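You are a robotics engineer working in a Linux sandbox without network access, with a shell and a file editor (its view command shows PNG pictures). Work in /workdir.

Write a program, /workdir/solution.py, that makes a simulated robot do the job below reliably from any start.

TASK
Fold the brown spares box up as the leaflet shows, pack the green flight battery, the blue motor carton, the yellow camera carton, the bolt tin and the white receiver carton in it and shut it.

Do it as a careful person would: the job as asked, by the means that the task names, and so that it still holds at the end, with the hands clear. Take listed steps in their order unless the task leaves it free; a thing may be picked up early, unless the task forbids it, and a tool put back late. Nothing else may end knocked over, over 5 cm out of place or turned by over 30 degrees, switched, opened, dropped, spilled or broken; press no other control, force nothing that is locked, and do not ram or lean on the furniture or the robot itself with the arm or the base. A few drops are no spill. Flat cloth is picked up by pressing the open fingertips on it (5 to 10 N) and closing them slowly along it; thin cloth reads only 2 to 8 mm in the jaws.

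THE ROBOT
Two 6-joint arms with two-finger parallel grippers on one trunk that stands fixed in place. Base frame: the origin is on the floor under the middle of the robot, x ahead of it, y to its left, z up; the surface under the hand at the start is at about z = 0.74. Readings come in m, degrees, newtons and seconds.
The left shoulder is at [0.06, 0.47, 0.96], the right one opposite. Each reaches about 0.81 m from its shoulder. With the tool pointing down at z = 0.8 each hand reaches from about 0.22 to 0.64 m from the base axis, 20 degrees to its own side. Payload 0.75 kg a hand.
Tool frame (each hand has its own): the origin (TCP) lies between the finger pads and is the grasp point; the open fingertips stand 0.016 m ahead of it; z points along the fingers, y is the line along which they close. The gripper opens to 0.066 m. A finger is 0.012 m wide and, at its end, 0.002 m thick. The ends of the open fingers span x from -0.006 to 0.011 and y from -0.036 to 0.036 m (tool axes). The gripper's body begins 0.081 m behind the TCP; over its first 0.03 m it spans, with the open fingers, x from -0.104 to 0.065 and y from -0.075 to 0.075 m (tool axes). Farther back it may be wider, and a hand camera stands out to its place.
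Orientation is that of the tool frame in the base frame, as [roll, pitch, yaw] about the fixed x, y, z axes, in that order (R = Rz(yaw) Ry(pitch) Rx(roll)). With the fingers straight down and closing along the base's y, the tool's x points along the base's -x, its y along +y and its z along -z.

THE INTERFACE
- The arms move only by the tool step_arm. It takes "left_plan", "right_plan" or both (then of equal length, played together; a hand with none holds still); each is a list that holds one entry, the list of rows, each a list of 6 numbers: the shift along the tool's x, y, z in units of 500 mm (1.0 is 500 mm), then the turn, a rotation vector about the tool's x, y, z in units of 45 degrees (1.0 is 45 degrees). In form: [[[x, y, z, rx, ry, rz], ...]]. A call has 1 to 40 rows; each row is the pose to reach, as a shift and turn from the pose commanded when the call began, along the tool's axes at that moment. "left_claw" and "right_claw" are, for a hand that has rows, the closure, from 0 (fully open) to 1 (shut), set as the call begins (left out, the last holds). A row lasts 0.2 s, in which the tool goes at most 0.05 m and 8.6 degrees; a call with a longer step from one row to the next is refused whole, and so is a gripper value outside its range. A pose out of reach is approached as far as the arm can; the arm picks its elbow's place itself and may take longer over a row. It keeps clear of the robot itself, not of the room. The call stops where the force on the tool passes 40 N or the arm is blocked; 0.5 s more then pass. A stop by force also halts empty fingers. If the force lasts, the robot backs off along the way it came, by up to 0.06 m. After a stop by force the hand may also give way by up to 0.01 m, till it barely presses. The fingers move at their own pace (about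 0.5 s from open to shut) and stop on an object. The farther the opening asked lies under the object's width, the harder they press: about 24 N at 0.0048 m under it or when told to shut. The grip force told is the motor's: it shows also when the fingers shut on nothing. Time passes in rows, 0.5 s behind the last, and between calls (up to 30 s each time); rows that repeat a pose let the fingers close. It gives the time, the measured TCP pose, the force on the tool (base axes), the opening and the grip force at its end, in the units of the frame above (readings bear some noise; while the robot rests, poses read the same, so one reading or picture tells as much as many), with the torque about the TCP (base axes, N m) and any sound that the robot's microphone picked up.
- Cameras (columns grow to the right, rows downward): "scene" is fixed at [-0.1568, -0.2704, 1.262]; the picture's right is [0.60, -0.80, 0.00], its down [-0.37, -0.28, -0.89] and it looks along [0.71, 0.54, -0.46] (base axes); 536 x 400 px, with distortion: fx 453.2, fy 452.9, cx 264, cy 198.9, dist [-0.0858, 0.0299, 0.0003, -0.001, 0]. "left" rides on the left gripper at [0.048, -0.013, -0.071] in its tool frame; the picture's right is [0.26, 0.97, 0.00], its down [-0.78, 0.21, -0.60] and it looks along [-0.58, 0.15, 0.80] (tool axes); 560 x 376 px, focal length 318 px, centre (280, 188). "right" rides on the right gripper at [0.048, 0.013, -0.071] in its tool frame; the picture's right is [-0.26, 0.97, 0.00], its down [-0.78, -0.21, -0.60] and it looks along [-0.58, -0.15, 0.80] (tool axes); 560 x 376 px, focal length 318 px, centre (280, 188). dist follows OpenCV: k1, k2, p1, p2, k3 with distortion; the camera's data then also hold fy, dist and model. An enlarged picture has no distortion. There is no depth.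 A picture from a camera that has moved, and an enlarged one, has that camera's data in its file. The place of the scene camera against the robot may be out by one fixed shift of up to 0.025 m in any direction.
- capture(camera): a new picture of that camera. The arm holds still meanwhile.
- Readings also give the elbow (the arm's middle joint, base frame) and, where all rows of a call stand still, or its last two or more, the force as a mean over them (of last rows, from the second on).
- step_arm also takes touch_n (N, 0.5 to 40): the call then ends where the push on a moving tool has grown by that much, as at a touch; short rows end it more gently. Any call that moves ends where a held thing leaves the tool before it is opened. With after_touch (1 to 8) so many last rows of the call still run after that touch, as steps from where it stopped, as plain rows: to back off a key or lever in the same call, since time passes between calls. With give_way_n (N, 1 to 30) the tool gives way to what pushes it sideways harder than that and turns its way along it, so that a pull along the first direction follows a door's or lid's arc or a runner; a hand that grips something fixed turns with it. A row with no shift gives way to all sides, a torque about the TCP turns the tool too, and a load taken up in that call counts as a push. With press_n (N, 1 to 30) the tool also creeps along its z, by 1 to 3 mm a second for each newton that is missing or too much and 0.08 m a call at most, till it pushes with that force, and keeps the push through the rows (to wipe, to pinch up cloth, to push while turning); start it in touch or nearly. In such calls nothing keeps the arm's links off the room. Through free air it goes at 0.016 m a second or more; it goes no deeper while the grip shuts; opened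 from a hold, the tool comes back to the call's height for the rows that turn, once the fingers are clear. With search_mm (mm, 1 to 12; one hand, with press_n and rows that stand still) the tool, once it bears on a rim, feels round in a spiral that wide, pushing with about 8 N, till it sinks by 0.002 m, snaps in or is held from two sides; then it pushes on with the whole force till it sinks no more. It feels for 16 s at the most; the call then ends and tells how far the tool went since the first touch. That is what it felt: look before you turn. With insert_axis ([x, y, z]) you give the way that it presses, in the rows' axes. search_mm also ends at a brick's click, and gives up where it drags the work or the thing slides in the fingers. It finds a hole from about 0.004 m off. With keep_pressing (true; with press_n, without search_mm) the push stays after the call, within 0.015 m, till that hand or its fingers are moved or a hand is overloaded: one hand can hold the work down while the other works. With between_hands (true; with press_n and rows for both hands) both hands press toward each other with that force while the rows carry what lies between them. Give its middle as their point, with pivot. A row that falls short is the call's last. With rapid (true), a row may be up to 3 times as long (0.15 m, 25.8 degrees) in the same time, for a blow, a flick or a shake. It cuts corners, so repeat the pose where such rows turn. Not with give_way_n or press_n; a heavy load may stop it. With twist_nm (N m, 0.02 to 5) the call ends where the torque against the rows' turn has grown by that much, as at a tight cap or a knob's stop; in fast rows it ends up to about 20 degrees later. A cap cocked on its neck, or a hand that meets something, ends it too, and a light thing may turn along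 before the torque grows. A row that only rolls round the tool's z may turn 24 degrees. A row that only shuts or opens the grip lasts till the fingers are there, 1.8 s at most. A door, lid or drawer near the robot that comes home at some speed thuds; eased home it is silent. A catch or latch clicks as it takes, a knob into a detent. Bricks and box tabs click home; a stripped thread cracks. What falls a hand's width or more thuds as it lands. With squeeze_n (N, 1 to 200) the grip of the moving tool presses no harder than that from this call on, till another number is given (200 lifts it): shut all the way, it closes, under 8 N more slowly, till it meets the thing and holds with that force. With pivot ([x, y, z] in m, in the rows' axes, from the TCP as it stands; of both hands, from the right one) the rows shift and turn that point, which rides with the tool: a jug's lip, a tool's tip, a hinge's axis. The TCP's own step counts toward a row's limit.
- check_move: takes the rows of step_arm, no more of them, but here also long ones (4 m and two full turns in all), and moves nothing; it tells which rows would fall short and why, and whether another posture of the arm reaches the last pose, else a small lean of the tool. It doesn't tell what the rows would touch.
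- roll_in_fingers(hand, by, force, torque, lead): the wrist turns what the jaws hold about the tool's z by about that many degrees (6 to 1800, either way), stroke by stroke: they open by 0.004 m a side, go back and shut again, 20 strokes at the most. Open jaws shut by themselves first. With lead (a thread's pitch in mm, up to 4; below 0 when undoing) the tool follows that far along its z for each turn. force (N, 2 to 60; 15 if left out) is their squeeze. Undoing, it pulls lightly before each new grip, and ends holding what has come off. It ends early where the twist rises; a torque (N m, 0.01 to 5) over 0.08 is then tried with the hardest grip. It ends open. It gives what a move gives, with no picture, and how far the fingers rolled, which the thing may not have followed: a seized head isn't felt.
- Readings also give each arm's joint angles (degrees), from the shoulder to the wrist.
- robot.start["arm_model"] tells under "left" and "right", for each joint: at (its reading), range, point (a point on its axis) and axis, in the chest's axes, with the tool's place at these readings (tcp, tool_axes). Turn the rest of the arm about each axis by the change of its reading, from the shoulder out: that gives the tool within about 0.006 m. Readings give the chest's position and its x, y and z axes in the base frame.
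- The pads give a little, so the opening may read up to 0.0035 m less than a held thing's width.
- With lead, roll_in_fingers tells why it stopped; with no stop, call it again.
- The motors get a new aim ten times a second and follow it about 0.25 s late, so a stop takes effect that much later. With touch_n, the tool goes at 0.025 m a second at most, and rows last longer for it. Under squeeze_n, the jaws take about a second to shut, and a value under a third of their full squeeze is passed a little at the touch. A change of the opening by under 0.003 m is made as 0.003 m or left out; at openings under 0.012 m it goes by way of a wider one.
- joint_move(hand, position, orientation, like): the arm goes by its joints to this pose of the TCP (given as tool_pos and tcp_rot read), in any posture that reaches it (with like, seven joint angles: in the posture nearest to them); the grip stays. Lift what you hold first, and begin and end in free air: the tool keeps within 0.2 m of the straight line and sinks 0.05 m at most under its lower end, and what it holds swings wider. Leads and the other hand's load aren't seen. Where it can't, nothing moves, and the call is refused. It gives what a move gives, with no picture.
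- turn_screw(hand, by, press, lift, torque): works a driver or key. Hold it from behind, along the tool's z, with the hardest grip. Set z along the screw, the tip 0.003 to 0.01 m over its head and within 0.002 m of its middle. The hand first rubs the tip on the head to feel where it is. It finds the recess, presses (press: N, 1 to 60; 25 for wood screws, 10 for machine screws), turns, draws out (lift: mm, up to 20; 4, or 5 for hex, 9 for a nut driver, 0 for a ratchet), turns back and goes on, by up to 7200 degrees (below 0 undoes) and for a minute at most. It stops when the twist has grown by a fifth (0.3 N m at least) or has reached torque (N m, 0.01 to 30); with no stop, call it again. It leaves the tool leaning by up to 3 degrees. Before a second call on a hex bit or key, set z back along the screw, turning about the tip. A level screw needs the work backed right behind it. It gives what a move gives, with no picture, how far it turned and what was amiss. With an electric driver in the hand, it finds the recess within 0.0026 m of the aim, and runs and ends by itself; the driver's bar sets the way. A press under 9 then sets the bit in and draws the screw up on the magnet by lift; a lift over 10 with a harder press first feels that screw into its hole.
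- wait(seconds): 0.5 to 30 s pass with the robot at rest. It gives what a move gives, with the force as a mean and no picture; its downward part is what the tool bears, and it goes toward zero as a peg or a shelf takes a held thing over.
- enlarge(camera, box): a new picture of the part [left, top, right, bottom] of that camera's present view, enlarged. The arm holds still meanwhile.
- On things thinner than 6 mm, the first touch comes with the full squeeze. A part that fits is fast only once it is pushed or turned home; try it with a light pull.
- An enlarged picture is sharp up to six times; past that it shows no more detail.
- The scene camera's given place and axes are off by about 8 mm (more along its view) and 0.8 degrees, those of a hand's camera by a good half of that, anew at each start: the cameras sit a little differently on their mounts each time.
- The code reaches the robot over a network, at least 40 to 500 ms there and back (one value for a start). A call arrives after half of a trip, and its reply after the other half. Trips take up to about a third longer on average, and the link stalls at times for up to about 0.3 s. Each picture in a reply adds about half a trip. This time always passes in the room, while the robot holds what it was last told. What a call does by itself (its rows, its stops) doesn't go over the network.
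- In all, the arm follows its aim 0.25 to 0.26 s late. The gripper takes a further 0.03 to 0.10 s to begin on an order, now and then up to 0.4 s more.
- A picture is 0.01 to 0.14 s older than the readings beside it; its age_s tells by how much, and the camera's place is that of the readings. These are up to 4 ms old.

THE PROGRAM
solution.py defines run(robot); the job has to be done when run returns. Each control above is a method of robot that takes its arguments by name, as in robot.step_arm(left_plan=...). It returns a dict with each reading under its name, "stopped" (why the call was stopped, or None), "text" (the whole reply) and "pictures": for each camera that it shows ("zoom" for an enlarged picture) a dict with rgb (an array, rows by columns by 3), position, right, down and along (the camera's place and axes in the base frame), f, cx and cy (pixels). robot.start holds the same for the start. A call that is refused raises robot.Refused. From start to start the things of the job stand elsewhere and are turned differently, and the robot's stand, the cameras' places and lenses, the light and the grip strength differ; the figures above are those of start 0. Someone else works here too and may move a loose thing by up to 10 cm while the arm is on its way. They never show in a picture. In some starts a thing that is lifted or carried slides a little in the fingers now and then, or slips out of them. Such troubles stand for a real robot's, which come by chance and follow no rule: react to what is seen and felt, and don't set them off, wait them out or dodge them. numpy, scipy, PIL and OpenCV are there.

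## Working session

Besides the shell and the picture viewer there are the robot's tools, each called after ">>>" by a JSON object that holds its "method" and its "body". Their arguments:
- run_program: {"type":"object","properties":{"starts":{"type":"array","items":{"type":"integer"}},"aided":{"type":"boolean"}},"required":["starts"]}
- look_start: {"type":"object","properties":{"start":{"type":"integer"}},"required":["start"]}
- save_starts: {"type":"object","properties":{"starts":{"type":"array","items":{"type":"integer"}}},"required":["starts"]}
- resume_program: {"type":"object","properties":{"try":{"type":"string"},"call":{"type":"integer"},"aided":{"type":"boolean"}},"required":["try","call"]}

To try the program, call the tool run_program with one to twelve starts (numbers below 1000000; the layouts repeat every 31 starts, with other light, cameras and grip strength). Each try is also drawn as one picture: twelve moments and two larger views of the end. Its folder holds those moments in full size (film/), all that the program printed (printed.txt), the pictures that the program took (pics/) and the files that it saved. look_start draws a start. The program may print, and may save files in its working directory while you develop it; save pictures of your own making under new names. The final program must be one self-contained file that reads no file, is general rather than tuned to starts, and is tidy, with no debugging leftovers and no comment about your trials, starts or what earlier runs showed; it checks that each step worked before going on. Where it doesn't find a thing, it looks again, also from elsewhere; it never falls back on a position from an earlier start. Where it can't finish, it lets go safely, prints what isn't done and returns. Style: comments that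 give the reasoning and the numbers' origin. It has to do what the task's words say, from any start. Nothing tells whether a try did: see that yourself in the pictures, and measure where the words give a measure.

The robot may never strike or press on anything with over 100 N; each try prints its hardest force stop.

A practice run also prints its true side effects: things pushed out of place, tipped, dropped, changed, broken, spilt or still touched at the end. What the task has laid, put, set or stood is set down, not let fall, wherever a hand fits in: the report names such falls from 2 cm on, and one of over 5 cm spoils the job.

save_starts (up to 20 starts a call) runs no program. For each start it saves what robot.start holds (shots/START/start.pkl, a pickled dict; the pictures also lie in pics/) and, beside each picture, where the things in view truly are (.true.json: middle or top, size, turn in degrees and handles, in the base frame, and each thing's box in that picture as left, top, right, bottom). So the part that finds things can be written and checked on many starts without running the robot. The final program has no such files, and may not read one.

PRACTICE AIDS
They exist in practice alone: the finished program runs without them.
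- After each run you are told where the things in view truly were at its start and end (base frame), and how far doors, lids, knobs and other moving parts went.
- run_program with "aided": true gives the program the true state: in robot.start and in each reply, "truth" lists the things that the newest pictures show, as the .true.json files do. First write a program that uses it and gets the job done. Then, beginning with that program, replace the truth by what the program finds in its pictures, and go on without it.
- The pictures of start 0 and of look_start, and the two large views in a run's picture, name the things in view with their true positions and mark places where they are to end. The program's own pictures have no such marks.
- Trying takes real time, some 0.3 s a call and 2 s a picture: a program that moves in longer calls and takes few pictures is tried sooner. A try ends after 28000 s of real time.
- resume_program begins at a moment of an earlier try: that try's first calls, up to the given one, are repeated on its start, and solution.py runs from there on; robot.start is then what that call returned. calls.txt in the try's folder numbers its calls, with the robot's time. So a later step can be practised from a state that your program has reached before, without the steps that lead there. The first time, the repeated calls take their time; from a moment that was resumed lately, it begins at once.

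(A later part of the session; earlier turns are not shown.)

```bash
cd /workdir && sed -n 1,330p src/fold.py
```

```text
from survey import *
# ---------------------------------------------------------------- creasing

INNER, MIDDLE, OUTER = -1, 0, 1


class Stance:
    """A hand that works across a crease: the jaws close at right angles to it.

    Places are in mm from the crease: x outward, z up. 'roll' tips the hand's top inward, about
    the crease. Free choices, made for the arm's sake: which finger is the outer one ('flip'),
    a lean about the line along which the jaws close, and the place along the crease."""

    def __init__(self, arm, frame, flip=1, lean=0, along=0):
        self.arm, self.frame, self.flip, self.lean, self.along = arm, frame, flip, lean, along

    def tip(self, which, width):
        """The lowest point of that fingertip; its edge is 10 mm wide."""
        return finger(which * self.flip, width * MM) + X * 5 * MM * np.clip(-self.lean / 5, -1, 1)

    def at(self, which, x, z, roll, width):
        R = self.frame[:3, :3] @ spin(1, -np.radians(roll))
        R = tool(np.zeros(3), np.zeros(3), -R[:, 2], self.flip * R[:, 0])[:3, :3] @ spin(1, np.radians(self.lean))
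        return pose(R, apply(self.frame, np.array([x, self.along, z]) * MM) - R @ self.tip(which, width))

    def where(self, which):
        """x and z of a fingertip, as the readings have it."""
        return apply(inv(self.frame) @ self.arm.now, self.tip(which, self.arm.width / MM))[::2] / MM

    def go(self, rig, key, step=0.012, **options):
        for _ in range(2):
            try:
                return rig.move(self.arm, self.at(*key), step=step, about=self.tip(key[0], key[4]), **options)
            except Slipped:  # card that slides on a finger ends the call early
                continue

    def lag(self, key):
        """How far (mm) the fingertip has stayed above its aim."""
        return self.where(key[0])[1] - key[2]


def stance(bench, name, keys, places=(0,), most_lean=30):
    """The left hand's best stance at this crease for these poses, and how good it is."""
    options = [Stance(bench.rig.left, bench.box.crease(name), flip, lean, along) for flip in (1, -1)
               for lean in range(-most_lean, most_lean + 1, 10) for along in places]
    return bench.best(bench.rig.left, [(abs(s.lean) / 2 + abs(s.along) / 8, [s.at(*key) for key in keys], s) for s in options],
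                      f"work at the {name}")


def polar(r, angle, out=0.0):
    """The point r mm up a panel that stands at this angle, 'out' mm off its outer side."""
    a = np.radians(angle)
    return r * np.cos(a) + out * np.sin(a), r * np.sin(a) - out * np.cos(a)


def sprung(angle):
    """Where a crease comes to rest after it was bent this far (measured on this card)."""
    return 0.6 * (angle - 13)


PRESS = 17  # N on the fingertip that holds the blank down


def bear(rig, st, which, x, z, roll, width, force=PRESS):
    """Set one fingertip down at x, z and press with it. Returns where the readings have it."""
    arm, tip = st.arm, st.tip(which, width)
    arm.press, arm.drag = 0, np.zeros(3)
    path = rig.trace(arm, [st.at(which, x, z + rise, roll, width) for rise in (7, 0)], 0.005, tip)
    rig.play({arm: path}, loaded=True, rest=0)
    arm.press, arm.press_at = force, tip
    rig.play({arm: [arm.aim]}, loaded=True, rest=0)
    return st.where(which)


class Rocker:
    """A hand whose inner fingertip pins the blank beside a crease while the hand rolls about that
    tip and the jaws move. Both jaws move alike, so the hand has to go along with them."""

    def __init__(self, bench, st, back, wide, height):
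        self.rig, self.st, self.arm, self.roll = bench.rig, st, st.arm, 0.0
        rig = self.rig
        bench.travel(st.arm, st.at(INNER, -back, height + 40, 0, wide), OPEN)
        rig.move(st.arm, st.at(INNER, -back, height + 18, 0, wide), st.at(INNER, -back, height + 8, 0, wide),
                 step=0.015, width=wide * MM, squeeze_n=200)
        x, z = -back - 0.7 * (st.where(INNER)[0] + back), 0.0
        if height < 3:
            # The outer tip has to graze the table, which may end before the panel does. So both
            # tips feel the card, and the hand rolls till the outer one is the card's 3 mm lower.
            outer = bear(rig, st, OUTER, x + 0.6 * wide, 0, -4, wide, 8)[1]
            st.arm.press = 0
            st.go(rig, (OUTER, x + 0.6 * wide, 8, 0, wide), loaded=True, rest=0)
            st.go(rig, (INNER, x, 8, 0, wide), loaded=True, rest=0)
            z = bear(rig, st, INNER, x, 0, 2, wide, 8)[1]
            self.roll = np.degrees((outer - 2.9 - z) / wide)
        self.x, self.z = bear(rig, st, INNER, x, z, self.roll, wide)

    @property
    def width(self):
        return self.arm.width / MM

    def to(self, roll, width, shut=0.0, squeeze=7, pace=3.5, press=PRESS):
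        """Roll while the jaws go to 'width'; they are told to shut by 'shut' mm more. Under 8 N
        they close 2.8 mm in a row, and they open faster than the arm can follow."""
        st, arm = self.st, self.arm
        for _ in range(2):
            n = int(max(abs(roll - self.roll) / pace, (self.width - width) / 2.8)) + 1
            path = [arm.aim]
            for k in range(1, n + 1):
                w = width if width > self.width else self.width + (width - self.width) * k / n
                path.append(arm.solve(st.at(INNER, self.x, self.z, self.roll + (roll - self.roll) * k / n, w), path[-1]))
                if path[-1] is None:
                    raise Trouble(f"the {arm.side} hand cannot roll there")
            arm.press, arm.press_at = press, st.tip(INNER, width)
            # While the jaws squeeze, a pull inward moves their load from the pinning finger to the outer one.
            arm.drag = -st.frame[:3, 0] * (0.33 if shut else 0)
            try:
                self.rig.play({arm: path[1:]}, {arm: (width - shut) * MM}, loaded=True, rest=0, squeeze_n=squeeze)
                self.roll = roll
                break
            except Slipped:  # the panel's edge has begun to slide on the finger, as it has to
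                x, z = st.where(OUTER) - st.where(INNER)
                self.roll = np.degrees(np.arctan2(z, x))

    def leave(self):
        """Ease off and open in steps: a rolled hand that opens at once rams its lower fingertip into
        the table. The blank stays pinned until the panel has sprung back. A tip that has slid into
        the crease would lift the blank, unless the hand rolls upright first."""
        self.to(self.roll, min(self.width + 3, 66), squeeze=200, press=7)
        for _ in range(6):
            width = min(self.width + 8 / np.sin(np.radians(max(self.roll, 20))), 66)
            self.to(self.roll, width, squeeze=200, press=7)
            if width > 58:
                break
        self.to(15, 66, squeeze=200, pace=6, press=7)
        self.arm.press = 0
        back = self.arm.goal @ pose(p=-Z * 0.025)
        self.rig.move(self.arm, back, shifted(back, Z * 0.04), step=0.015, rest=0)


def carried(length, back, up, roll):
    """The opening at this roll if the panel's edge sticks to the outer finger 'up' mm above the tip."""
    a = np.radians(roll)
    along, across = back * np.cos(a), back * np.sin(a) + up
    return along + np.sqrt(max(length ** 2 - across ** 2, 0))


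def peel(bench, st, length, back):
    """Raise a flat panel: the outer fingertip grips its 3 mm cut edge and carries it round."""
    hand = Rocker(bench, st, back, min(back + length + 7, 66), 0)
    level = hand.roll
    hand.to(level, back + length, 8, 11)
    hand.to(level + 4, hand.width, 8, 11, pace=1)
    hand.to(20, hand.width - 1, 7, 11)
    hand.to(42, hand.width - 3.5, 5, 9, press=PRESS + 3)
    hand.leave()
    return 48


def bend(bench, st, length, angle, limit):
    """Take a low panel on: it is carried by its edge, since that slides on the finger only when
    50 degrees steeper than the hand's roll. If it gets steep enough so, the closing jaws push it
    round the crease. Returns the angle that it aimed at."""
    edge, height = polar(length, angle, 1.5)
    back = 61.5 - edge
    hand = Rocker(bench, st, back, 66, height)
    hand.to(0, back + edge - 2, 6)
    short = back + edge - hand.width
    for roll, press in ((22, PRESS), (44, PRESS + 3)):  # the steeper panel takes more of the load off the pin
        hand.to(roll, max(carried(length, back, height - 3, roll) - short, hand.width - 10), 2, press=press)
    most = 44 + np.degrees(np.arcsin(min((0.7 * back + height - 3) / length, 1)))
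    if most > 86:
        most = min(limit, 128)
        width = back * np.sin(np.radians(most - 5)) / np.sin(np.radians(most - 49))
        while hand.width > width + 2:
            before, step = hand.width, min(12, hand.width - width)
            hand.to(44, before - step)
            if hand.width > before - 0.4 * step:
                break
    hand.leave()
    return most


def take_panel(rig, T, squeeze=200):
    """The left hand goes the last bit to a panel and shuts on it."""
    rig.move(rig.left, T, step=0.015, rest=0)
    rig.grip(rig.left, 0, rows=4, squeeze_n=squeeze)
    if not 1 * MM < rig.left.width < 14 * MM:
        raise Trouble("the card is not between the jaws")


def fold_over(bench, name, length, most):
    """Take a standing panel by its faces and turn it about its crease. The hand can follow it to
    135 degrees; from there the upper fingertip presses it on."""
    rig, arm, angle = bench.rig, bench.rig.left, bench.box.angle[name]
    start, rest = max(angle, 78), sprung(most) + 3
    askew = np.radians(start - angle)

    def held(a, r=length - 11):
        return MIDDLE, *polar(r, a), a - 90, 3

    def pushed(a):
        """Askew between the jaws, the panel holds them a little open."""
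        return OUTER, *polar(length - 11, a, 1.5), 45, 3 + 11 * np.sin(np.radians(a - 140))

    st = stance(bench, name, [held(start, length + 35), held(start), held(110), held(135)], (0, 25, -25))[0]
    bench.travel(arm, st.at(*held(start, length + 35)), (24 + 2 * length * np.sin(askew)) * MM)
    take_panel(rig, st.at(*held(start, length * np.cos(askew) - 11)))
    rig.move(arm, *[st.at(*held(a)) for a in np.linspace(start, min(most, 135), 7)], step=0.014)
    if most > 137:
        # At 137 degrees the roots of a side's ears meet the floor; each degree more takes 2 N.
        # The jaws keep a light grip, or the box would slide away from under the fingertip.
        for a, force in ((144, 11), (148, 17), (152, 22), (155, 26)) if "side" in name else ((152, 5), (most, 11)):
            arm.press, arm.press_at, arm.drag = force, st.tip(OUTER, 6), -st.frame[:3, 0] * 0.15
            st.go(rig, pushed(a), 0.005, squeeze_n=11, loaded=True)
            if np.linalg.norm(arm.force) > 28:  # the robot stops at 40 N
                break
        arm.press = 0
        st.go(rig, held(135), 0.005, squeeze_n=200, loaded=True)
    rig.move(arm, *[st.at(*held(a)) for a in np.linspace(min(most, 135), rest, 5)], step=0.014)
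    rig.grip(arm, 24 * MM, rows=1)
    st.go(rig, held(rest, length + 35), 0.02, rest=0)
    return most


# For each kind of panel: its length and the pin's place behind the crease for the first lift (mm), the
# angle at which it has to rest at the least, and how far it is bent for that. The sides must stand
# upright, or their ears prop the inner wall; so must the wings, or they land on the sides. The flap
# is left short: its spring holds the lid shut.
CREASING = {"side": (51.5, 8, 77, 150), "wing": (43, 8, 85, 168), "flap": (44, 8, 57, 117), "top": (57.3, 3.5, 30, 85)}
ROCKING = [(INNER, -10, 0, 0, 66), (INNER, -10, 0, 44, 50), (INNER, -30, 0, 0, 66), (INNER, -30, 0, 44, 25), (INNER, -20, 80, 0, 66)]


def crease(bench, name):
    """Card springs back by almost half, and the jaws span little more than a panel, so the panel
    is taken up in three or four goes, with a look after each."""
    length, back, least, most = CREASING[name.split()[-1]]
    point = apply(PANELS[name].crease, -X * 0.03) / MM

    def stands():
        return bench.track(point, {name: (0, 93)})[name] >= least

    def go():
        nonlocal most
        angle = bench.box.angle[name]
        if angle > 52:
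            reached = fold_over(bench, name, length, most)
            most += 5
        else:
            st = stance(bench, name, ROCKING, (0, 25, -25))[0]
            reached = peel(bench, st, length, back) if angle < 8 else bend(bench, st, length, angle, most)
        bench.box = bench.box.bent({name: sprung(reached)})

    bench.track(point)
    bench.until(stands, go, f"fold the {name} up", 10)


# ---------------------------------------------------------------- moving the box

def berth(bench, y, extra, name):
    """A way to the best place for the box; none if it is well where it is. Near x = 0.42, with the
    lid to the right, the left arm reaches every crease. 'extra' are points (mm) where the fingers will
    need room. Where the table is crowded, the crease that comes next, 'name', goes first: the hand
    has to pin it on the table and within 0.52 m of the shoulder, also when rolled inward."""
    box, ground = bench.box, bench.ground
    skin = np.vstack(Box(np.eye(4), box.angle).slabs())[::2]
    needed = np.vstack([skin, np.pad(extra, ((0, 0), (0, 1))) * MM])
    now = np.r_[box.place[:2, 3], np.degrees(heading_of(box.place)) % 360]

    def place(p):
        return on_table(p[0], p[1], np.radians(p[2]), box.place[2, 3])

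    def crowding(p, points):
        points = apply(place(p), points)
        return max(0.012 - min(ground.at(ground.to_things, points).min(), points[:, 0].min() - 0.13), 0) / MM

    def cost(p):
        work = apply(place(p) @ PANELS[name].crease, np.outer([-0.008, -0.12], X))[:, :2]
        far = np.linalg.norm(work - bench.rig.left.chain.shoulder[:2], axis=1).max() - 0.52
        misses = np.r_[(p - [0.42, y, 178]) / [0.015, 0.07, 7], max(far, 0) / 0.02, max(ground.EDGE + 0.005 - work[0, 0], 0) / 0.005]
        return np.sum(misses ** 2) + crowding(p, needed) / 3

    goal = min((np.array([x, v, a]) for x in np.arange(0.39, 0.48, 0.01) for v in np.arange(0.1, 0.47, 0.01)
                for a in range(158, 191, 4)), key=cost)
    if cost(now) < cost(goal) + 0.8:
        return []
    t = np.linspace(0, 1, 17)[:, None]
    ways = [(np.hypot(dx, dy) * 50 + abs(goal[2] + turn - now[2]) / 30, now + t * (goal + [0, 0, turn] - now) + np.sin(np.pi * t) * [dx, dy, 0])
            for dx in np.arange(-0.12, 0.1, 0.03) for dy in np.arange(-0.09, 0.1, 0.03) for turn in (-360, 0, 360)]
    return [place(p) for p in min(ways, key=lambda way: way[0] + sum(crowding(p, skin) for p in way[1]) / 4)[1]]


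def wall_grips(bench, name):
    """Grips from above on a standing wall: (cost, pose in the box's axes)."""
    frame = inv(bench.box.place) @ bench.box.crease(name)
    return [(abs(lean) / 4, Stance(bench.rig.left, frame, flip, lean).at(MIDDLE, -3.2 if name == "front wall" else 1, 16, 0, 30))
            for flip in (1, -1) for lean in range(-40, 41, 10)]


def carry_by_wall(bench, poses):
    """Take the wall at the first pose, go through the others and let go."""
    rig, arm = bench.rig, bench.rig.left
    bench.travel(arm, shifted(poses[0], Z * 0.06), 36 * MM)
    take_panel(rig, poses[0])
    rig.move(arm, *poses[1:], step=0.014)
    rig.grip(arm, 30 * MM, rows=2)
    rig.move(arm, shifted(poses[-1], Z * 0.06), step=0.02, rest=0)


def slide(bench, wall, *needs):
    """Slide the box to its berth by a standing wall, with a new grip where the wrist runs out."""
    def go():
        way = berth(bench, *needs)
        for end in (17, 12, 8, 4):
            options = [(cost, [shifted(way[0] @ G, Z * 0.06)] + [B @ G for B in way[:end]], G) for cost, G in wall_grips(bench, wall)]
            if max(ease(bench.rig.left, poses) for _, poses, _ in options) > 0:
                break
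        G = bench.best(bench.rig.left, options, f"take the {wall}", 30 * MM)[0]
        carry_by_wall(bench, [B @ G for B in way[:end]])
        bench.box = Box(way[end - 1], bench.box.angle)

    def there():
        bench.track((0, 30, 0), {wall: (60, 93)} if "side" in wall else None)
        return not berth(bench, *needs)

    if berth(bench, *needs):
        bench.until(there, go, "slide the box within reach", 5)


def pin(bench):
    """The right hand holds the lid down with both open fingertips, so that the blank cannot slide."""
```

```bash
cd /workdir && sed -n 330,500p src/fold.py; cat src/main.py
```

```text
    """The right hand holds the lid down with both open fingertips, so that the blank cannot slide."""
    rig, arm = bench.rig, bench.rig.right
    if arm.pinning:
        return
    bench.make_room(arm, apply(bench.box.place, Y * 0.29))
    options = []
    for x, y in ((0, 335), (0, 295), (0, 255), (40, 335), (-40, 335)):
        point = apply(bench.box.place, np.array([x, y, 2]) * MM)
        out = unit((point - arm.chain.shoulder) * [1, 1, 0])
        for lean in range(0, 51, 10):
            for flip in (1, -1):
                T = tool(TIP + X * 5 * MM * flip * (lean > 0), point, rot(np.cross(out, Z), lean) @ -Z, flip * np.cross(Z, out))
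                options.append((lean / 5 + (335 - y + abs(x)) / 20, [shifted(T, Z * 0.06), T], T))
    T = bench.best(arm, options, "hold the lid down")[0]
    bench.travel(arm, shifted(T, Z * 0.06), OPEN)
    rig.move(arm, shifted(T, Z * 0.01), step=0.02, rest=0)
    rig.move(arm, T, step=0.005, rest=0)
    arm.press, arm.press_at, arm.drag, arm.pinning = 14, TIP, np.zeros(3), True
    rig.play({arm: [arm.aim]}, loaded=True)


def unpin(bench):
    arm = bench.rig.right
    if arm.pinning:
        arm.press, arm.pinning = 0, False
        bench.rig.move(arm, shifted(arm.goal, Z * 0.01), shifted(arm.goal, Z * 0.06), step=0.015, loaded=True)
    bench.travel(arm, PARK)


# ---------------------------------------------------------------- ears and walls

def holding(box, name, point, toward, flip, lean):
    """The tool pose that pinches this point of a panel (mm on the flat blank), with the fingers
    pointing 'toward' along the panel and leaning in its plane."""
    along = spin(2, np.radians(lean)) @ np.r_[toward, 0.0]
    return box.frame(name) @ tool(TIP, np.r_[np.array(point) * MM, CARD / 2], along, flip * Z)


def fold_ear(bench, name):
    """Turn an ear so far that it rests square. While the sides are loose a push only bends them, so
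    the jaws take a front ear. A back ear is pushed with shut fingers, which get it nearer to the side:
    it runs 18 degrees ahead of them. Left short of square, it would jam the back wall."""
    rig, arm, side = bench.rig, bench.rig.left, PANELS[name].parent
    sx, sy = np.sign(PANELS[name].crease[:2, 3])
    ahead, most, least = (0, 160, 58) if "front" in name else (18, 180, 86)

    def look():
        # Seen from the box's middle, an ear that is not in stands out against the table.
        return bench.track((sx * 80, sy * 80, 0), {side: (70, 93), name: (-18, 90)}, (-0.35 * sx, 0, 0))[name] > least

    def go():
        nonlocal least
        least -= 2  # an ear that will go no farther has to do
        pin(bench)
        look()
        box = bench.box
        start, wall, rest = box.angle[name] - 1.8 * ahead, (box.angle[side] + 88) / 2, sprung(most) - 1.8 * ahead

        def poses(flip, lean):
            def at(ear, height=130):
                return holding(box.bent({name: ear, side: wall}), name, (sx * height, sy * 128), (-sx, 0), flip, lean)
            return ([at(start, 180)] + [at(a) for a in np.linspace(start, most - ahead, 12)]
                    + [at(a) for a in np.linspace(most - ahead, rest, 6)] + [at(rest, 180)])

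        above, held, *turn, away = bench.best(arm, [(abs(a) / 3, poses(f, a), poses(f, a)) for f in (1, -1) for a in range(-30, 31, 10)],
                                              f"turn the {name}", 30 * MM)[0]
        bench.travel(arm, above, 0 if ahead else 30 * MM)
        if ahead:
            rig.move(arm, held, *turn, away, step=0.016)
        else:
            take_panel(rig, held, 10)
            rig.move(arm, *turn, step=0.016)
            rig.grip(arm, 24 * MM, rows=1, squeeze_n=200)
            rig.move(arm, away, step=0.02, rest=0)
        bench.box = box.bent({name: min(sprung(most), 86)})

    bench.until(look, go, f"turn the {name} in", 4)


def raise_front(bench):
    """Crease the front wall and its top with the inner wall as a handle; a push would only lift the blank.
    The top has two creases 6 mm apart, and the tabs reach their slots only if the outer one has been
    bent square. So the second grip is on the strip between them, and the hand pushes along the front
    wall as it turns; both put more of the load on that crease."""
    rig, arm, box = bench.rig, bench.rig.left, bench.box
    front, top = max(box.angle["front wall"], 0), box.angle["wall top"]
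    start = max(top, min(top + 22, 65 - front))

    def poses(flip, lean):
        def at(front, top, reach=147.5):
            return holding(box.bent({"front wall": front, "wall top": top}), "inner wall", (0, -reach), (0, 1), flip, lean)
        return ([at(front, start, 235), at(front, start, 184)],
                [shifted(at(a, max(top, front + start - a), 184), -Z * 2 * MM) for a in np.linspace(front, 68, 6)] + [at(30, top, 184)],
                [at(30, top + 3)],
                [at(a, b) for a, b, _ in dip],
                [at(5, 104), at(11, 76), at(40, 70), at(66, 62), at(92, 56), at(68, 66), at(44, 76)],
                [at(44, 76, 225)])

    dip = (44, 45, 18), (45, 72, 18), (44, 97, 16), (25, 117, 13), (6, 133, 11)  # front wall, top, newtons
    options = [(abs(a) / 4, poses(f, a)) for f in (1, -1) for a in range(-30, 31, 10)]
    (above, held), lift, deeper, turn, carry, away = bench.best(arm, [(cost, sum(way, []), way) for cost, way in options],
                                                                "take the inner wall", 30 * MM)[0]
    bench.travel(arm, above, 58 * MM)
    take_panel(rig, held)
    rig.move(arm, *lift, step=0.014)
    rig.grip(arm, 44 * MM, rows=2)
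    take_panel(rig, *deeper)
    for T, (a, _, force) in zip(turn, dip):
        arm.press, arm.press_at, arm.drag = force * np.sin(np.radians(a)), TIP, box.place[:3, 1] / np.tan(np.radians(a))
        rig.move(arm, T, step=0.014, loaded=True)
    arm.press = 0
    rig.move(arm, *carry, step=0.014, loaded=True)
    rig.grip(arm, 36 * MM, rows=1)
    rig.move(arm, *away, step=0.02, rest=0)
    bench.box = box.bent({"front wall": 42, "wall top": 76})


LOCKED = {"front wall": 89.5, "wall top": 85, "inner wall": 95, "left side": 89, "right side": 89,
          "left front ear": 90, "right front ear": 90}


def roll_over(bench):
    """The open jaws push the front wall upright and sink over it like a fork, with the inner fingertip
    on the inner wall's arc. For the last 20 degrees the tabs scrape along the floor, which takes the
    jaws' whole force at the wall's very edge. True if the tabs were heard to click into their slots."""
    rig = bench.rig
    fork = [(OUTER, *key) for key in ((-1, 36, -38, 48), (0.5, 33.5, -33, 47), (0.5, 31.5, -28, 46), (1, 29.5, -25, 45.5), (1, 28, -22, 45),
                                      (1.5, 25, -16, 42), (1.5, 22, -10, 39), (1.5, 18, -4, 35), (1.5, 12, 0, 30), (1.5, 4, 3, 27))]
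    start = (OUTER, 95, 36, -38, 48)
    st = stance(bench, "front wall", [start] + fork[::3], most_lean=10)[0]
    bench.travel(st.arm, shifted(st.at(*start), Z * 0.04), 48 * MM)
    st.go(rig, start, 0.015, rest=0, squeeze_n=200)
    for key in fork:
        st.go(rig, key, 0.008 if key is fork[0] else 0.004, width=key[4] * MM, loaded=True)
        for roll in (-5, 0) * 4:  # rocking lets the ears slide back to the front wall
            if st.lag(key) < 4:
                break
            st.go(rig, (*key[:3], key[3] + roll, key[4]), 0.004, loaded=True)
    rig.text = ""
    for _ in range(4):
        for roll in (0, -6, 4):
            st.go(rig, (OUTER, 1.5, 3.5, roll, max(st.arm.width / MM - 8, 9)), 0.004, width=0, loaded=True)
        if st.arm.width < 10 * MM:
            st.go(rig, (OUTER, 3, 3.5, 0, 13), 0.004, width=13 * MM, loaded=True, rest=3)
        if "click" in rig.text:
            break
    rig.grip(st.arm, 30 * MM if "click" in rig.text else OPEN, rows=2)
    st.go(rig, (MIDDLE, -3, 90, 0, 30), 0.015)
    return "click" in rig.text


def lock_front(bench):
    """Raise the front wall and roll its inner wall over. It is locked if the tabs have clicked and
    the wall, which would spring back to about 50 degrees, stands upright by itself."""
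    clicked = False

    def look():
        states = [{"front wall": 50, "wall top": 70, "inner wall": 30}, LOCKED]
        return bench.track((0, -70, 0), {"front wall": (0, 100), "wall top": (20, 110)}, or_else=() if clicked else states)["front wall"]

    def go():
        nonlocal clicked
        pin(bench)
        if bench.box.angle["front wall"] < 28:
            raise_front(bench)
            bench.track((0, -70, 0), {"front wall": (0, 100), "wall top": (30, 110)})
        clicked |= roll_over(bench)
        bench.box = bench.box.bent(LOCKED)

    bench.until(lambda: look() > 80 and clicked, go, "lock the front wall", 5)
    bench.box = bench.box.bent(LOCKED)
from shut import *
# ---------------------------------------------------------------- the job

def fold_sides(bench):
    """The side that the hand reaches better comes first; it is then the handle to bring the other within reach."""
    def rating(name):
        try:
            st, score = stance(bench, name, ROCKING, (0, 25, -25))
        except Trouble:
            return -np.inf
        # The outer fingertip has to sink below the card. Before x = 0.26 it may meet the robot's own stand.
        return score - max(0.26 - apply(st.at(INNER, -8, 0, 0, 66), st.tip(OUTER, 66))[0], 0) / (1.5 * MM)

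    first, second = sorted(("left side", "right side"), key=rating, reverse=True)
    try:
        crease(bench, first)
    except Trouble:
        first, second = second, first
        crease(bench, first)
    slide(bench, first, 0.33, [(-70, -235), (0, -235), (70, -235), (-165, 0), (165, 0)], second)
    crease(bench, second)


def fold_front(bench):
    for name in ("left front ear", "right front ear"):
        fold_ear(bench, name)
    crease(bench, "wall top")
    lock_front(bench)


def fold_back(bench):
    for name in ("left back ear", "right back ear"):
        fold_ear(bench, name)
    unpin(bench)


def fold_lid(bench):
    """Wings and flap can be creased only while the lid lies flat on the table."""
    for name in ("right lid wing", "left lid wing", "lid flap"):
        slide(bench, "front wall", 0.42, [(-60, -140), (60, -140), (-155, 245), (155, 245), (0, 385)], name)
        crease(bench, name)


STEPS = (("find the box and the goods", survey), ("fold the sides up", fold_sides), ("fold and lock the front wall", fold_front),
         ("turn the back ears in", fold_back), ("fold the lid's wings and flap", fold_lid), ("pack the goods", pack),
         ("shut the box", shut))


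def leave(bench):
    """Both hands let go and go back to where they are clear of everything."""
    for arm in bench.rig.arms:
        try:
            if bench.is_low(arm):
                bench.withdraw(arm)
            if bench.box:
                bench.travel(arm, PARK)
        except Trouble as trouble:
            print(f"the {arm.side} hand stays where it is: {trouble}")


def run(robot):
    bench = Bench(Rig(robot))
    for i, (_, step) in enumerate(STEPS):
        try:
            step(bench)
        except Trouble as trouble:
            print(f"Gave up: {trouble}. Not done: {'; '.join(what for what, _ in STEPS[i:])}.")
            break
    else:
        print("The box is folded, packed and shut.")
    leave(bench)
```

```bash
cd /workdir && cat src/pack.py src/shut.py; cat exp/dev.py exp/full.py
```

```text
from fold import *
# ---------------------------------------------------------------- packing

# Where the goods go (mm, the box's axes): two rows that leave room for the open fingers, which
# close along y, and 12 mm or more for the wings and the flap. The two bright things lie apart.
SPOTS = dict(zip(GOODS, ((30, -35), (-46, -28), (-2, 38), (55, 31), (-57, 40))))
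SPARE = 16 * MM  # by so much the jaws open wider than a thing


def spot_of(box, name):
    return apply(box.place, np.r_[np.array(SPOTS[name]) * MM, CARD])


def clasp(thing, foot, heading, lean):
    """The tool pose that holds the thing's upper 17 mm when it stands on 'foot'. The jaws close at
    right angles to 'heading', and the hand leans about their line, so that they stay on its faces."""
    R = spin(2, heading)
    return tool(TIP, foot + Z * max(thing.size[2] - 17 * MM, 7 * MM), R @ spin(1, np.radians(lean)) @ -Z, R @ Y)


def comfort(bench, arm, T, width, blocks):
    """0 for a grip that leaves the joints 8 degrees and the hand 6 mm; a millimetre less counts as 3 degrees."""
    score = min(ease(arm, [shifted(T, Z * 0.06), T]) - 8, 0)
    if score > -20:
        score += 3 * min(bench.room([T, shifted(T, Z * 0.03)], blocks, min(width + SPARE, OPEN)).min() / MM - 6, 0)
    return score


def best_carry(bench, arm, name, thing, ends):
    """This arm's best way to take the thing to one of the ends (score, foot, heading of the grip):
    its score, the arm, the tool's first and last pose, and the width that it holds."""
    blocks, found = bench.blocks(arm, name, alone=True) + bench.panels(), []
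    turns = range(0, 360, 30 if is_round(name, thing.size) else 90)

    def best(places, lean, width):
        poses = [(score, clasp(thing, foot, heading, lean)) for score, foot, heading in places]
        return max(((score + comfort(bench, arm, T, width, blocks), T) for score, T in poses), key=lambda way: way[0])

    for width in {side for side in thing.size[:2] if side < 54 * MM}:
        starts = [(0, thing.place[:3, 3], heading_of(thing.place) + np.radians(turn))
                  for turn in turns if thing.size[int(turn % 180 != 90)] == width]
        for lean in range(-40, 41, 10):
            (first, start), (last, end) = best(starts, lean, width), best(ends, lean, width)
            found.append((first + last - abs(lean) / 10 - width / 0.03, arm, start, end, width))
    return max(found, key=lambda way: way[0])


def relays(bench, name):
    """Free places between the arms, where the right hand can leave a thing for the left one: on the
    bare table, or where another has stood. The best reached come first."""
    ground, radius = bench.ground, np.hypot(*bench.goods[name].size[:2]) / 2
    blocks = bench.blocks(bench.rig.left, name, alone=True) + bench.panels()
    feet = [np.array([x, y, ground.height]) for x in np.arange(0.36, 0.5, 0.03) for y in np.arange(-0.15, 0.16, 0.025)]
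    feet = [foot for foot in feet if ground.at(ground.to_things, foot) > radius] + bench.vacated
    feet = [foot for foot in feet if min(block.distance(foot) for block in blocks) > radius + 0.018]
    return sorted(feet, key=lambda foot: foot[0] + 1.5 * abs(foot[1]))[:8]


def next_carry(bench, name):
    """Only the left hand reaches into the box. Where it reaches the thing badly, the right one helps;
    it leaves the gripped width along x, so that both hands can lean toward it."""
    (left, right), thing = bench.rig.arms, bench.goods[name]
    inside = [(0, spot_of(bench.box, name), heading_of(bench.box.place) + turn) for turn in (0, np.pi)]
    ways = [best_carry(bench, left, name, thing, inside)]
    if ways[0][0] < -8 and (feet := relays(bench, name)):
        onward = [best_carry(bench, left, name, Block(pose(spin(2, np.pi / 2), foot), thing.size), inside)[0] for foot in feet]
        ways.append(best_carry(bench, right, name, thing, [(score, foot, k * np.pi / 2) for score, foot in zip(onward, feet) for k in (-1, 1)]))
    score, *way = max(ways, key=lambda way: way[0])
    if score < -45:
        raise Trouble(f"no hand finds a grip on the {name}")
    return way


def pick_up(bench, name, arm, T, width):
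    """Take the thing at the pose T, if a last look shows that it is still there."""
    rig, thing = bench.rig, bench.goods[name]
    bench.travel(arm, shifted(T, Z * 0.06), OPEN)
    rig.move(arm, shifted(T, Z * 0.036), step=0.015)
    rig.settle(arm, 1.5 * MM, tries=2)
    share, place = match(without(rig.look(arm), bench.alike(name)), name, thing.size, thing.place[2, 3], thing.place[:3, 3],
                         0.02, 2 * MM, [heading_of(thing.place)])
    if share < 0.25 or gap(place, thing.place)[0] > 0.011:
        raise Trouble("it is no longer where it was")
    rig.move(arm, T, step=0.007, width=min(width + SPARE, OPEN), squeeze_n=200)
    if arm.now[2, 3] > T[2, 3] + 6 * MM:
        raise Trouble("a finger has met something")
    rig.grip(arm, 0, rows=5, squeeze_n=18)
    if abs(arm.width - width + 1 * MM) > 4.5 * MM:
        raise Trouble("it is not between the jaws as planned")
    rig.move(arm, shifted(T, Z * 0.07), step=0.02, rest=0)


def put_down(bench, name, arm, T, width):
    """Set the thing down at the pose T. It may have slid lower in the jaws and then stands sooner,
    but not by as much as another thing or a wall is high."""
    rig = bench.rig
    bench.travel(arm, shifted(T, Z * 0.085), carried=name)
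    if arm.width < width - 8 * MM:
        raise Slipped("it has left the jaws")
    rig.move(arm, shifted(T, Z * 0.032), step=0.018)
    rig.settle(arm, 1.5 * MM, tries=1)
    for height in (14, 5, -1):
        rig.move(arm, shifted(T, Z * height * MM), step=0.006, loaded=True)
        left = arm.now[2, 3] - T[2, 3]
        if left > (height + 5) * MM:
            break
    if left > 17 * MM:
        rig.move(arm, shifted(T, Z * 0.085), step=0.02)
        raise Trouble("something is in its way")
    rig.grip(arm, min(width + 12 * MM, OPEN), rows=2, squeeze_n=200)
    rig.move(arm, shifted(T, Z * 0.075), step=0.02, rest=0)


def carry(bench, name):
    """Take the thing one leg on. True if it was set down in the box."""
    arm = next_carry(bench, name)[0]
    bench.make_room(arm, bench.goods[name].place[:3, 3])
    if not bench.sight(arm, [name], bench.goods[name].place[:3, 3]):
        bench.seek([name])
    arm, start, end, width = next_carry(bench, name)
    thing = bench.goods[name]
    bench.make_room(arm, np.minimum(start[:3, 3], end[:3, 3]) if arm is bench.rig.left else end[:3, 3])
    pick_up(bench, name, arm, start, width)
    if thing.place[2, 3] > bench.ground.height and bench.ground.at(bench.ground.board, thing.place[:3, 3]):
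        bench.vacated.append(thing.place[:3, 3])
    try:
        put_down(bench, name, arm, end, width)
    except Slipped:
        thing.place = pose(p=np.r_[arm.now[:2, 3], bench.ground.height])
        raise
    except Trouble:
        put_down(bench, name, arm, start, width)
        raise
    thing.place = end @ inv(start) @ thing.place
    return arm is bench.rig.left


def pack(bench):
    """Put the goods in the box, the nearest first. One that has slipped and fallen in is taken up
    again and set in its place."""
    packed = set()

    def lies_well(name):
        spot = spot_of(bench.box, name)
        return bench.sight(bench.rig.left, [name], spot) and np.linalg.norm(bench.goods[name].place[:2, 3] - spot[:2]) < 0.016

    def go():
        if carry(bench, name):
            bench.track()
            if lies_well(name):
                packed.add(name)

    for name in sorted(GOODS, key=lambda name: bench.goods[name].place[0, 3]):
        bench.until(lambda: name in packed, go, f"pack the {name}", 9)
from pack import *
# ---------------------------------------------------------------- shutting

def with_lid(box, wall, lid, flap):
    return box.bent({"back wall": wall, "lid": lid, "lid flap": flap})


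def lift_lid(bench):
    """No finger gets under the flat lid, so the flap is the handle with which the back wall is creased.
    The goods hold the floor down meanwhile. The lid's weight brings it back to about 25 degrees."""
    rig, arm, box = bench.rig, bench.rig.left, bench.box
    wall, lid = box.angle["back wall"], box.angle["lid"]

    def poses(flip, lean):
        def at(wall, lid, flap, reach=333):
            return holding(with_lid(box, wall, lid, flap), "lid flap", (0, reach), (0, -1), flip, lean)
        up = [at(*key) for key in ((15, 8, 78), (30, 10, 68), (45, 11, 60), (60, 12, 54), (75, 13, 50), (90, 16, 48))]
        return [at(wall, lid, 84, 385), at(wall, lid, 84), *up, at(70, 10, 56), at(50, 7, 64), at(28, 4, 74), at(28, 4, 74, 385)]

    above, held, *turn, away = bench.best(arm, [(abs(a) / 4, poses(f, a), poses(f, a)) for f in (1, -1) for a in range(-30, 31, 10)],
                                          "take the flap", 30 * MM)[0]
    bench.travel(arm, above, 46 * MM)
    take_panel(rig, held)
    rig.move(arm, *turn, step=0.016)
    rig.grip(arm, 40 * MM, rows=2)
    rig.move(arm, away, step=0.02, rest=0)
    bench.box = with_lid(box, 25, 4, box.angle["lid flap"])


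# The lid's slope, the flap's angle, and how far behind and before their crease the fingertips lie (mm).
# The flap's edge passes the front wall at a slope of 165, bent by 96 or more. The box slides away from
# the push, so the jaws go on closing there: an edge that has landed on the wall is then pushed off it.
TUCK = ((150, 70, 39, 35), (153, 82, 39, 35), (156, 94, 39, 34), (159, 104, 40, 34), (162, 109, 40, 33), (165, 115, 38, 33),
        (167, 120, 36, 31), (169, 120, 35, 27), (172, 114, 35, 19), (175, 104, 37, 9))


def close_lid(bench):
    """The rear fingertip hooks behind the lid's corner and sweeps it over. Then the jaws close on that
    corner like a fork, which bends the flap in, and carry it down till the flap is behind the front wall."""
    rig, box = bench.rig, bench.box
    wall, lid = box.angle["back wall"], box.angle["lid"]

    def on_lid(wall, lid, along, flap=0):
        """The outer face 'along' mm beyond the flap's crease, as a stance at the front wall counts."""
        frame = with_lid(box, wall, lid, flap).frame("lid flap" if along > 0 else "lid")
        return apply(inv(box.crease("front wall")) @ frame, np.array([0, 315.5 + along, 0]) * MM)[::2] / MM

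    def split(slope):
        """Back wall and lid for this slope of the lid. In new card the back wall's crease gives first."""
        now = min(wall + (slope - wall - lid) * (1 if lid < 20 else 0.6), 90)
        return now, slope - now

    sweep = []
    for slope in np.linspace(wall + lid, 95, 6) if wall + lid < 90 else [wall + lid]:
        roll = 12 * max(95 - slope, 0) / 70
        sweep.append((INNER, *on_lid(*split(slope), 0) + polar(22, roll - 90), roll, 66))
    sweep += [(INNER, *on_lid(*split(slope), -19), roll, 66)
              for slope, roll in ((110, 5), (120, 10), (130, 15), (140, 20), (147, 22)) if slope > wall + lid]
    sweep.append((INNER, *on_lid(*split(149), -40), 8, 66))
    start = [(INNER, sweep[0][1] - 30, sweep[0][2] + 90, 12, 66), (INNER, sweep[0][1] - 22, sweep[0][2], 12, 66)]
    tuck = []
    for slope, flap, behind, before in TUCK:
        rear, front = on_lid(90, slope - 90, -behind), on_lid(90, slope - 90, before, flap)
        dx, dz = front - rear
        tuck.append((INNER, *rear, np.degrees(np.arctan2(dz, dx)), min(np.hypot(dx, dz), 66)))
    press = [(INNER, *on_lid(90, angle, -40), 3, 66) for angle in (85, 88, 90.5)]
    st = stance(bench, "front wall", start + sweep[::2] + tuck[::2] + press[-1:], most_lean=10)[0]
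    if wall + lid > 168:  # the flap is in, and a push is all that is left
        bench.travel(st.arm, shifted(st.at(*press[0]), Z * 0.04), OPEN)
    else:
        bench.travel(st.arm, st.at(*start[0]), OPEN)
        st.go(rig, start[1], 0.02)
        for key in sweep + tuck:
            st.go(rig, key, 0.004 if key in tuck else 0.01, width=key[4] * MM, squeeze_n=14, rest=0, loaded=True)
            if np.linalg.norm(st.where(INNER) - key[1:3]) > 11:
                raise Trouble("the lid has caught on something")
    for key in press:
        st.go(rig, key, 0.004, width=OPEN, squeeze_n=200)
        if st.lag(key) > 4:
            break
    rig.move(st.arm, shifted(st.arm.goal, Z * 0.02), shifted(st.arm.goal, Z * 0.12), step=0.015)
    bench.box = with_lid(box, 89, 90, 88).bent({"left lid wing": 88, "right lid wing": 88})


def shut(bench):
    """Raise the lid and close it. A lid whose flap has not caught springs up, to about 45 degrees at both creases."""
    def slope():
        states = [{"back wall": wall, "lid": lid, "lid flap": flap} for wall, lid, flap in ((0, 0, 66), (25, 0, 66), (45, 45, 66))]
        angle = bench.track((0, 60, 60), {"back wall": (0, 92), "lid": (-3, 93)}, spread=(0.55, 0.15, 0), or_else=states)
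        return angle["back wall"] + angle["lid"]

    def go():
        (lift_lid if bench.box.angle["back wall"] < 14 else close_lid)(bench)

    bench.until(lambda: slope() > 176, go, "shut the lid", 7)
from main import *
import os, pickle, sys, time, traceback
np.set_printoptions(precision=1,suppress=True,linewidth=200)
LOG=open('log.txt','w'); DET=open('detail.txt','w')
_print=print
def say(*a): _print(*a,file=LOG,flush=True); det(*a)
def det(*a): _print(*a,file=DET,flush=True)
KNOWN={}; CUR={}
class Spy:
    def __init__(s,robot,n=0): s.r=robot; s.n=n; s.start=robot.start; s.Refused=robot.Refused; s.t=0; s.note(robot.start); CUR['spy']=s
    def note(s,r):
        s.last=r; s.t=r.get('time',s.t)
        if r.get('truth'): s.truth={t['name'].replace('brown spares box','').strip():t for t in r['truth']}; KNOWN.update(s.truth)
    def __getattr__(s,name):
        def f(**k):
            s.n+=1; r=getattr(s.r,name)(**k); s.note(r)
            if r.get('stopped'): (det if 'left the tool' in r['stopped'] else say)('   STOP',s.n,r['stopped'][:90])
            for l in r['text'].split('\n'):
                if any(w in l for w in ('sound','click','thud','heard','short','slid')): say('   TXT',s.n,l[:160])
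            if name=='step_arm' and 'bench' in CUR and 'corr' in CUR and CUR['bench'].box is not None: step_note(s,r,k)
            return r
        return f
def angles(T=None): return ' '.join(f"{short(n)}={t['now']:.0f}" for n,t in sorted((T or CUR['spy'].truth).items()) if 'now' in t and abs(t['now'])>1.5)
def step_note(s,r,k):
    b=CUR['bench']; side='left' if 'left_plan' in k else 'right'; a=getattr(b.rig,side); a.read(r); B=CUR['corr']@true_place(); t=KNOWN['']
    T=inv(B)@a.now
    if T[2,3]<CUR.get("high",.12): det(f"    {s.n} {s.t:.0f}s {side[0]} {sys._getframe(4).f_code.co_name}<{sys._getframe(5).f_code.co_name} tips {apply(T,finger(1,a.width))*1000} {apply(T,finger(-1,a.width))*1000} w={a.width*1000:.1f} g={r[side+'_grip_force']:.0f} F={(B[:3,:3].T@a.force).round()} | {angles()} @{t['centre'][0]*1000:.0f},{t['centre'][1]*1000:.0f},{t['centre'][2]*1000-740:.0f},{t['yaw']:.0f}")
def checkpoint(name,bench):
    spy=bench.rig.robot; bench.rig.robot=None
    import __main__
    for c in (Bench,Rig,Arm,Chain,Ground,Box,Block): c.__module__='__main__'; setattr(__main__,c.__name__,c)
    pickle.dump(dict(n=spy.n,bench=bench,known=KNOWN,corr=CUR.get('corr')),open(f'ck_{name}.pkl','wb')); bench.rig.robot=spy; say(f'CK {name} {spy.n} {spy.t:.0f}s')
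def restore(robot,path):
    import __main__
    for c in (Bench,Rig,Arm,Chain,Ground,Box,Block): setattr(__main__,c.__name__,c)
    d=pickle.load(open(path,'rb')); KNOWN.update(d['known']); CUR['corr']=d['corr']; CUR['bench']=b=d['bench']; b.box=Box(b.box.place,b.box.angle); b.rig.robot=Spy(robot,d['n']); b.rig.robot.truth=KNOWN; return b
def true_place(): b=KNOWN['']; return on_table(*b['centre'][:2],np.radians(b['yaw']),0.74)
def snap(rig,name,P,w=70):
    c=CUR.get('scene') or rig.look(); CUR['scene']=c; u=pixels(c,apply(inv(camera_pose(c)),P)); H,W=400,536
    x=int(np.clip(u[0]-w,0,W-2*w)); y=int(np.clip(u[1]-w*.75,0,H-1.5*w))
    z=rig.call('enlarge',camera='scene',box=[x,y,x+2*w,y+int(1.5*w)])['pictures']['zoom']
    cv2.imwrite(f's_{rig.robot.n:03d}_{name}.png',z['rgb'][:,:,::-1])
def short(n): return ''.join(w[0] for w in n.split()).upper()
def save_map(bench,name='map.png'):
    g=bench.ground; im=np.zeros(g.SHAPE+(3,),np.uint8); im[...,1]=np.clip(g.to_things*2500,0,200)*(g.to_things>0)+50*(g.to_things>0); im[...,2]=200*(g.to_tall<0); im[...,0]=255*g.board
    for s in bench.box.slabs():
        c=np.int32((s[:,1::-1]-g.LOW[::-1])/g.CELL); cv2.polylines(im,[cv2.convexHull(c)],True,(255,255,255))
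    cv2.imwrite(name,im[::-1,::-1])
def wrap(owner,name,after):
    f=owner[name] if isinstance(owner,dict) else getattr(owner,name)
    def g(*a,**k):
        r=f(*a,**k); after(r,*a,**k); return r
    owner.__setitem__(name,g) if isinstance(owner,dict) else setattr(owner,name,g)
def _refit(r,box,shots,loose):
    share,b=r; s=CUR['spy']; D=inv(CUR['corr']@true_place())@b.place
    f=f'rf_{s.n:04d}.pkl'
    if not os.path.exists(f): pickle.dump(dict(shots=[dict(cam={k:shot[k] for k in ('f','cx','cy')},png=cv2.imencode('.png',shot['rgb'][:,:,::-1])[1].tobytes(),pose=shot['pose'],open=np.packbits(shot['open'])) for shot in shots],place=box.place,angle=box.angle,loose=loose,true=CUR['corr']@true_place(),ang={n:t['now'] for n,t in KNOWN.items() if 'now' in t}),open(f,'wb'))
    CUR.setdefault('shares',[]).append(share)
def _track(r,bench,point=None,loose=None,*a,**k):
    b=bench.box; s=CUR['spy']; D=inv(CUR['corr']@true_place())@b.place; share=CUR.pop('shares'); loose=loose or {}
    say(f"  {s.n} {s.t:.0f}s fit {max(share[-6:]):.2f}{'*%d'%len(share) if len(share)>1 else ''} e {D[0,3]*1000:.0f},{D[1,3]*1000:.0f},{np.degrees(heading_of(D)):.1f} @{b.place[0,3]*1000:.0f},{b.place[1,3]*1000:.0f},{np.degrees(heading_of(b.place))%360:.0f}",*[f"{short(n)} {b.angle[n]:.0f}/{KNOWN.get(n,{}).get('now',-99):.0f}"+('' if n in s.truth else '?') for n in loose])
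def _spot(r,shot,name,*a):
    share,b=r; t=KNOWN.get(name); s=CUR['spy']; e=''
    if b is not None and t and 'corr' in CUR: e=f"e {(b.place[:3,3]-apply(CUR['corr'],[*t['centre'][:2],t['foot_top_z'][0]]))*1000} {(np.degrees(heading_of(b.place))-t['yaw']+45)%90-45:.0f} @{np.multiply(t['centre'],1000).round()}"
    (say if share>.5 else det)(f"  {s.n} {s.t:.0f}s spot {name.split()[0]} {share:.2f} {e}")
def _calibrate(r,*a): CUR['corr']=r[0]@inv(true_place()); say('cal',round(r[1],2),(r[0]-true_place())[:3,3]*1000)
def hook():
    G=globals(); wrap(G,'refit',_refit); wrap(G,'spot',_spot); wrap(Bench,'track',_track); wrap(G,'calibrate',_calibrate)
    wrap(Bench,'best',lambda r,b,arm,o,what,*a: (say if r[1]<3 else det)('  best',what,round(r[1]),*((r[0].flip,r[0].lean,r[0].along) if isinstance(r[0],Stance) else ())))
    G['print']=lambda *a,**k: _print(*a,**k) if k else say('  PRINT',*[str(x)[:110] for x in a])
    def _carry(r,bench,name):
        t=KNOWN[name]; p=apply(inv(true_place()),t['centre'])*1000; say(f"  {CUR['spy'].n} {CUR['spy'].t:.0f}s carried {name.split()[1]} {r} in box {p.round()} yaw {(t['yaw']-KNOWN['']['yaw']+45)%90-45:.0f}")
    wrap(G,'carry',_carry)
    wrap(G,'match',lambda r,shot,name,size,foot,around,*a: sys._getframe(2).f_code.co_name=='pick_up' and say(f"   hover {r[0]:.2f} {(r[1][:2,3]-around[:2])*1000}"))
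    wrap(Bench,'withdraw',lambda r,b,arm: say('  WITHDRAW',arm.side,repr(sys.exc_info()[1])))
def stepwise(rig):
    """every pose of a move in a call of its own"""
    f=Rig.move
    def g(self,arm,*poses,**k):
        for i,T in enumerate(poses): f(self,arm,T,**(k if i==len(poses)-1 else k|{'rest':0}))
    Rig.move=g; CUR['high']=.4
def begin(robot):
    hook(); CUR['bench']=b=Bench(Rig(Spy(robot))); return b
def guarded(f):
    def run(robot):
        try: f(robot)
        except Exception: say('FAILED',traceback.format_exc()[-700:])
    return run
def resume(robot,*paths):
    """the checkpoint among these whose arms stand where the robot's do"""
    import __main__,glob
    for c in (Bench,Rig,Arm,Chain,Ground,Box,Block): setattr(__main__,c.__name__,c)
    def far(p):
        d=pickle.load(open(p,'rb')); return sum(np.linalg.norm(a.reading[:3,3]-robot.start[a.side+'_tool_pos']) for a in d['bench'].rig.arms)
    p=min((f for q in paths for f in glob.glob('/workdir/runs/'+q)),key=far); say('resume',p[14:],round(far(p)*1000,1)); b=restore(robot,p); hook(); return b
from dev import *
def play_steps(bench,first=0,last=99):
    G=globals(); f=G['close_lid']
    def g(bench):
        checkpoint('l%d'%bench.rig.robot.n,bench); CUR['high']=.4; f(bench); say(angles())
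    G['close_lid']=g
    wrap(G,'roll_over',lambda r,b: say('rolled',r,angles()))
    for nm in ('raise_front','lock_front'):
        def h(bench,f=G[nm],nm=nm): checkpoint(nm[:1]+'f%d'%bench.rig.robot.n,bench); f(bench)
        G[nm]=h
    try:
        for i,(what,step) in list(enumerate(STEPS))[first:last]:
            step(bench); say(angles()); checkpoint(str(i+1),bench)
            if i==0: save_map(bench)
        say('DONE')
    except Trouble as t: say('GAVE UP',t)
    leave(bench); bench.rig.call('wait',seconds=10); snap(bench.rig,'end',bench.box.place[:3,3]+[0,0,.04]); say(angles())
@guarded
def run(robot): play_steps(begin(robot))
```

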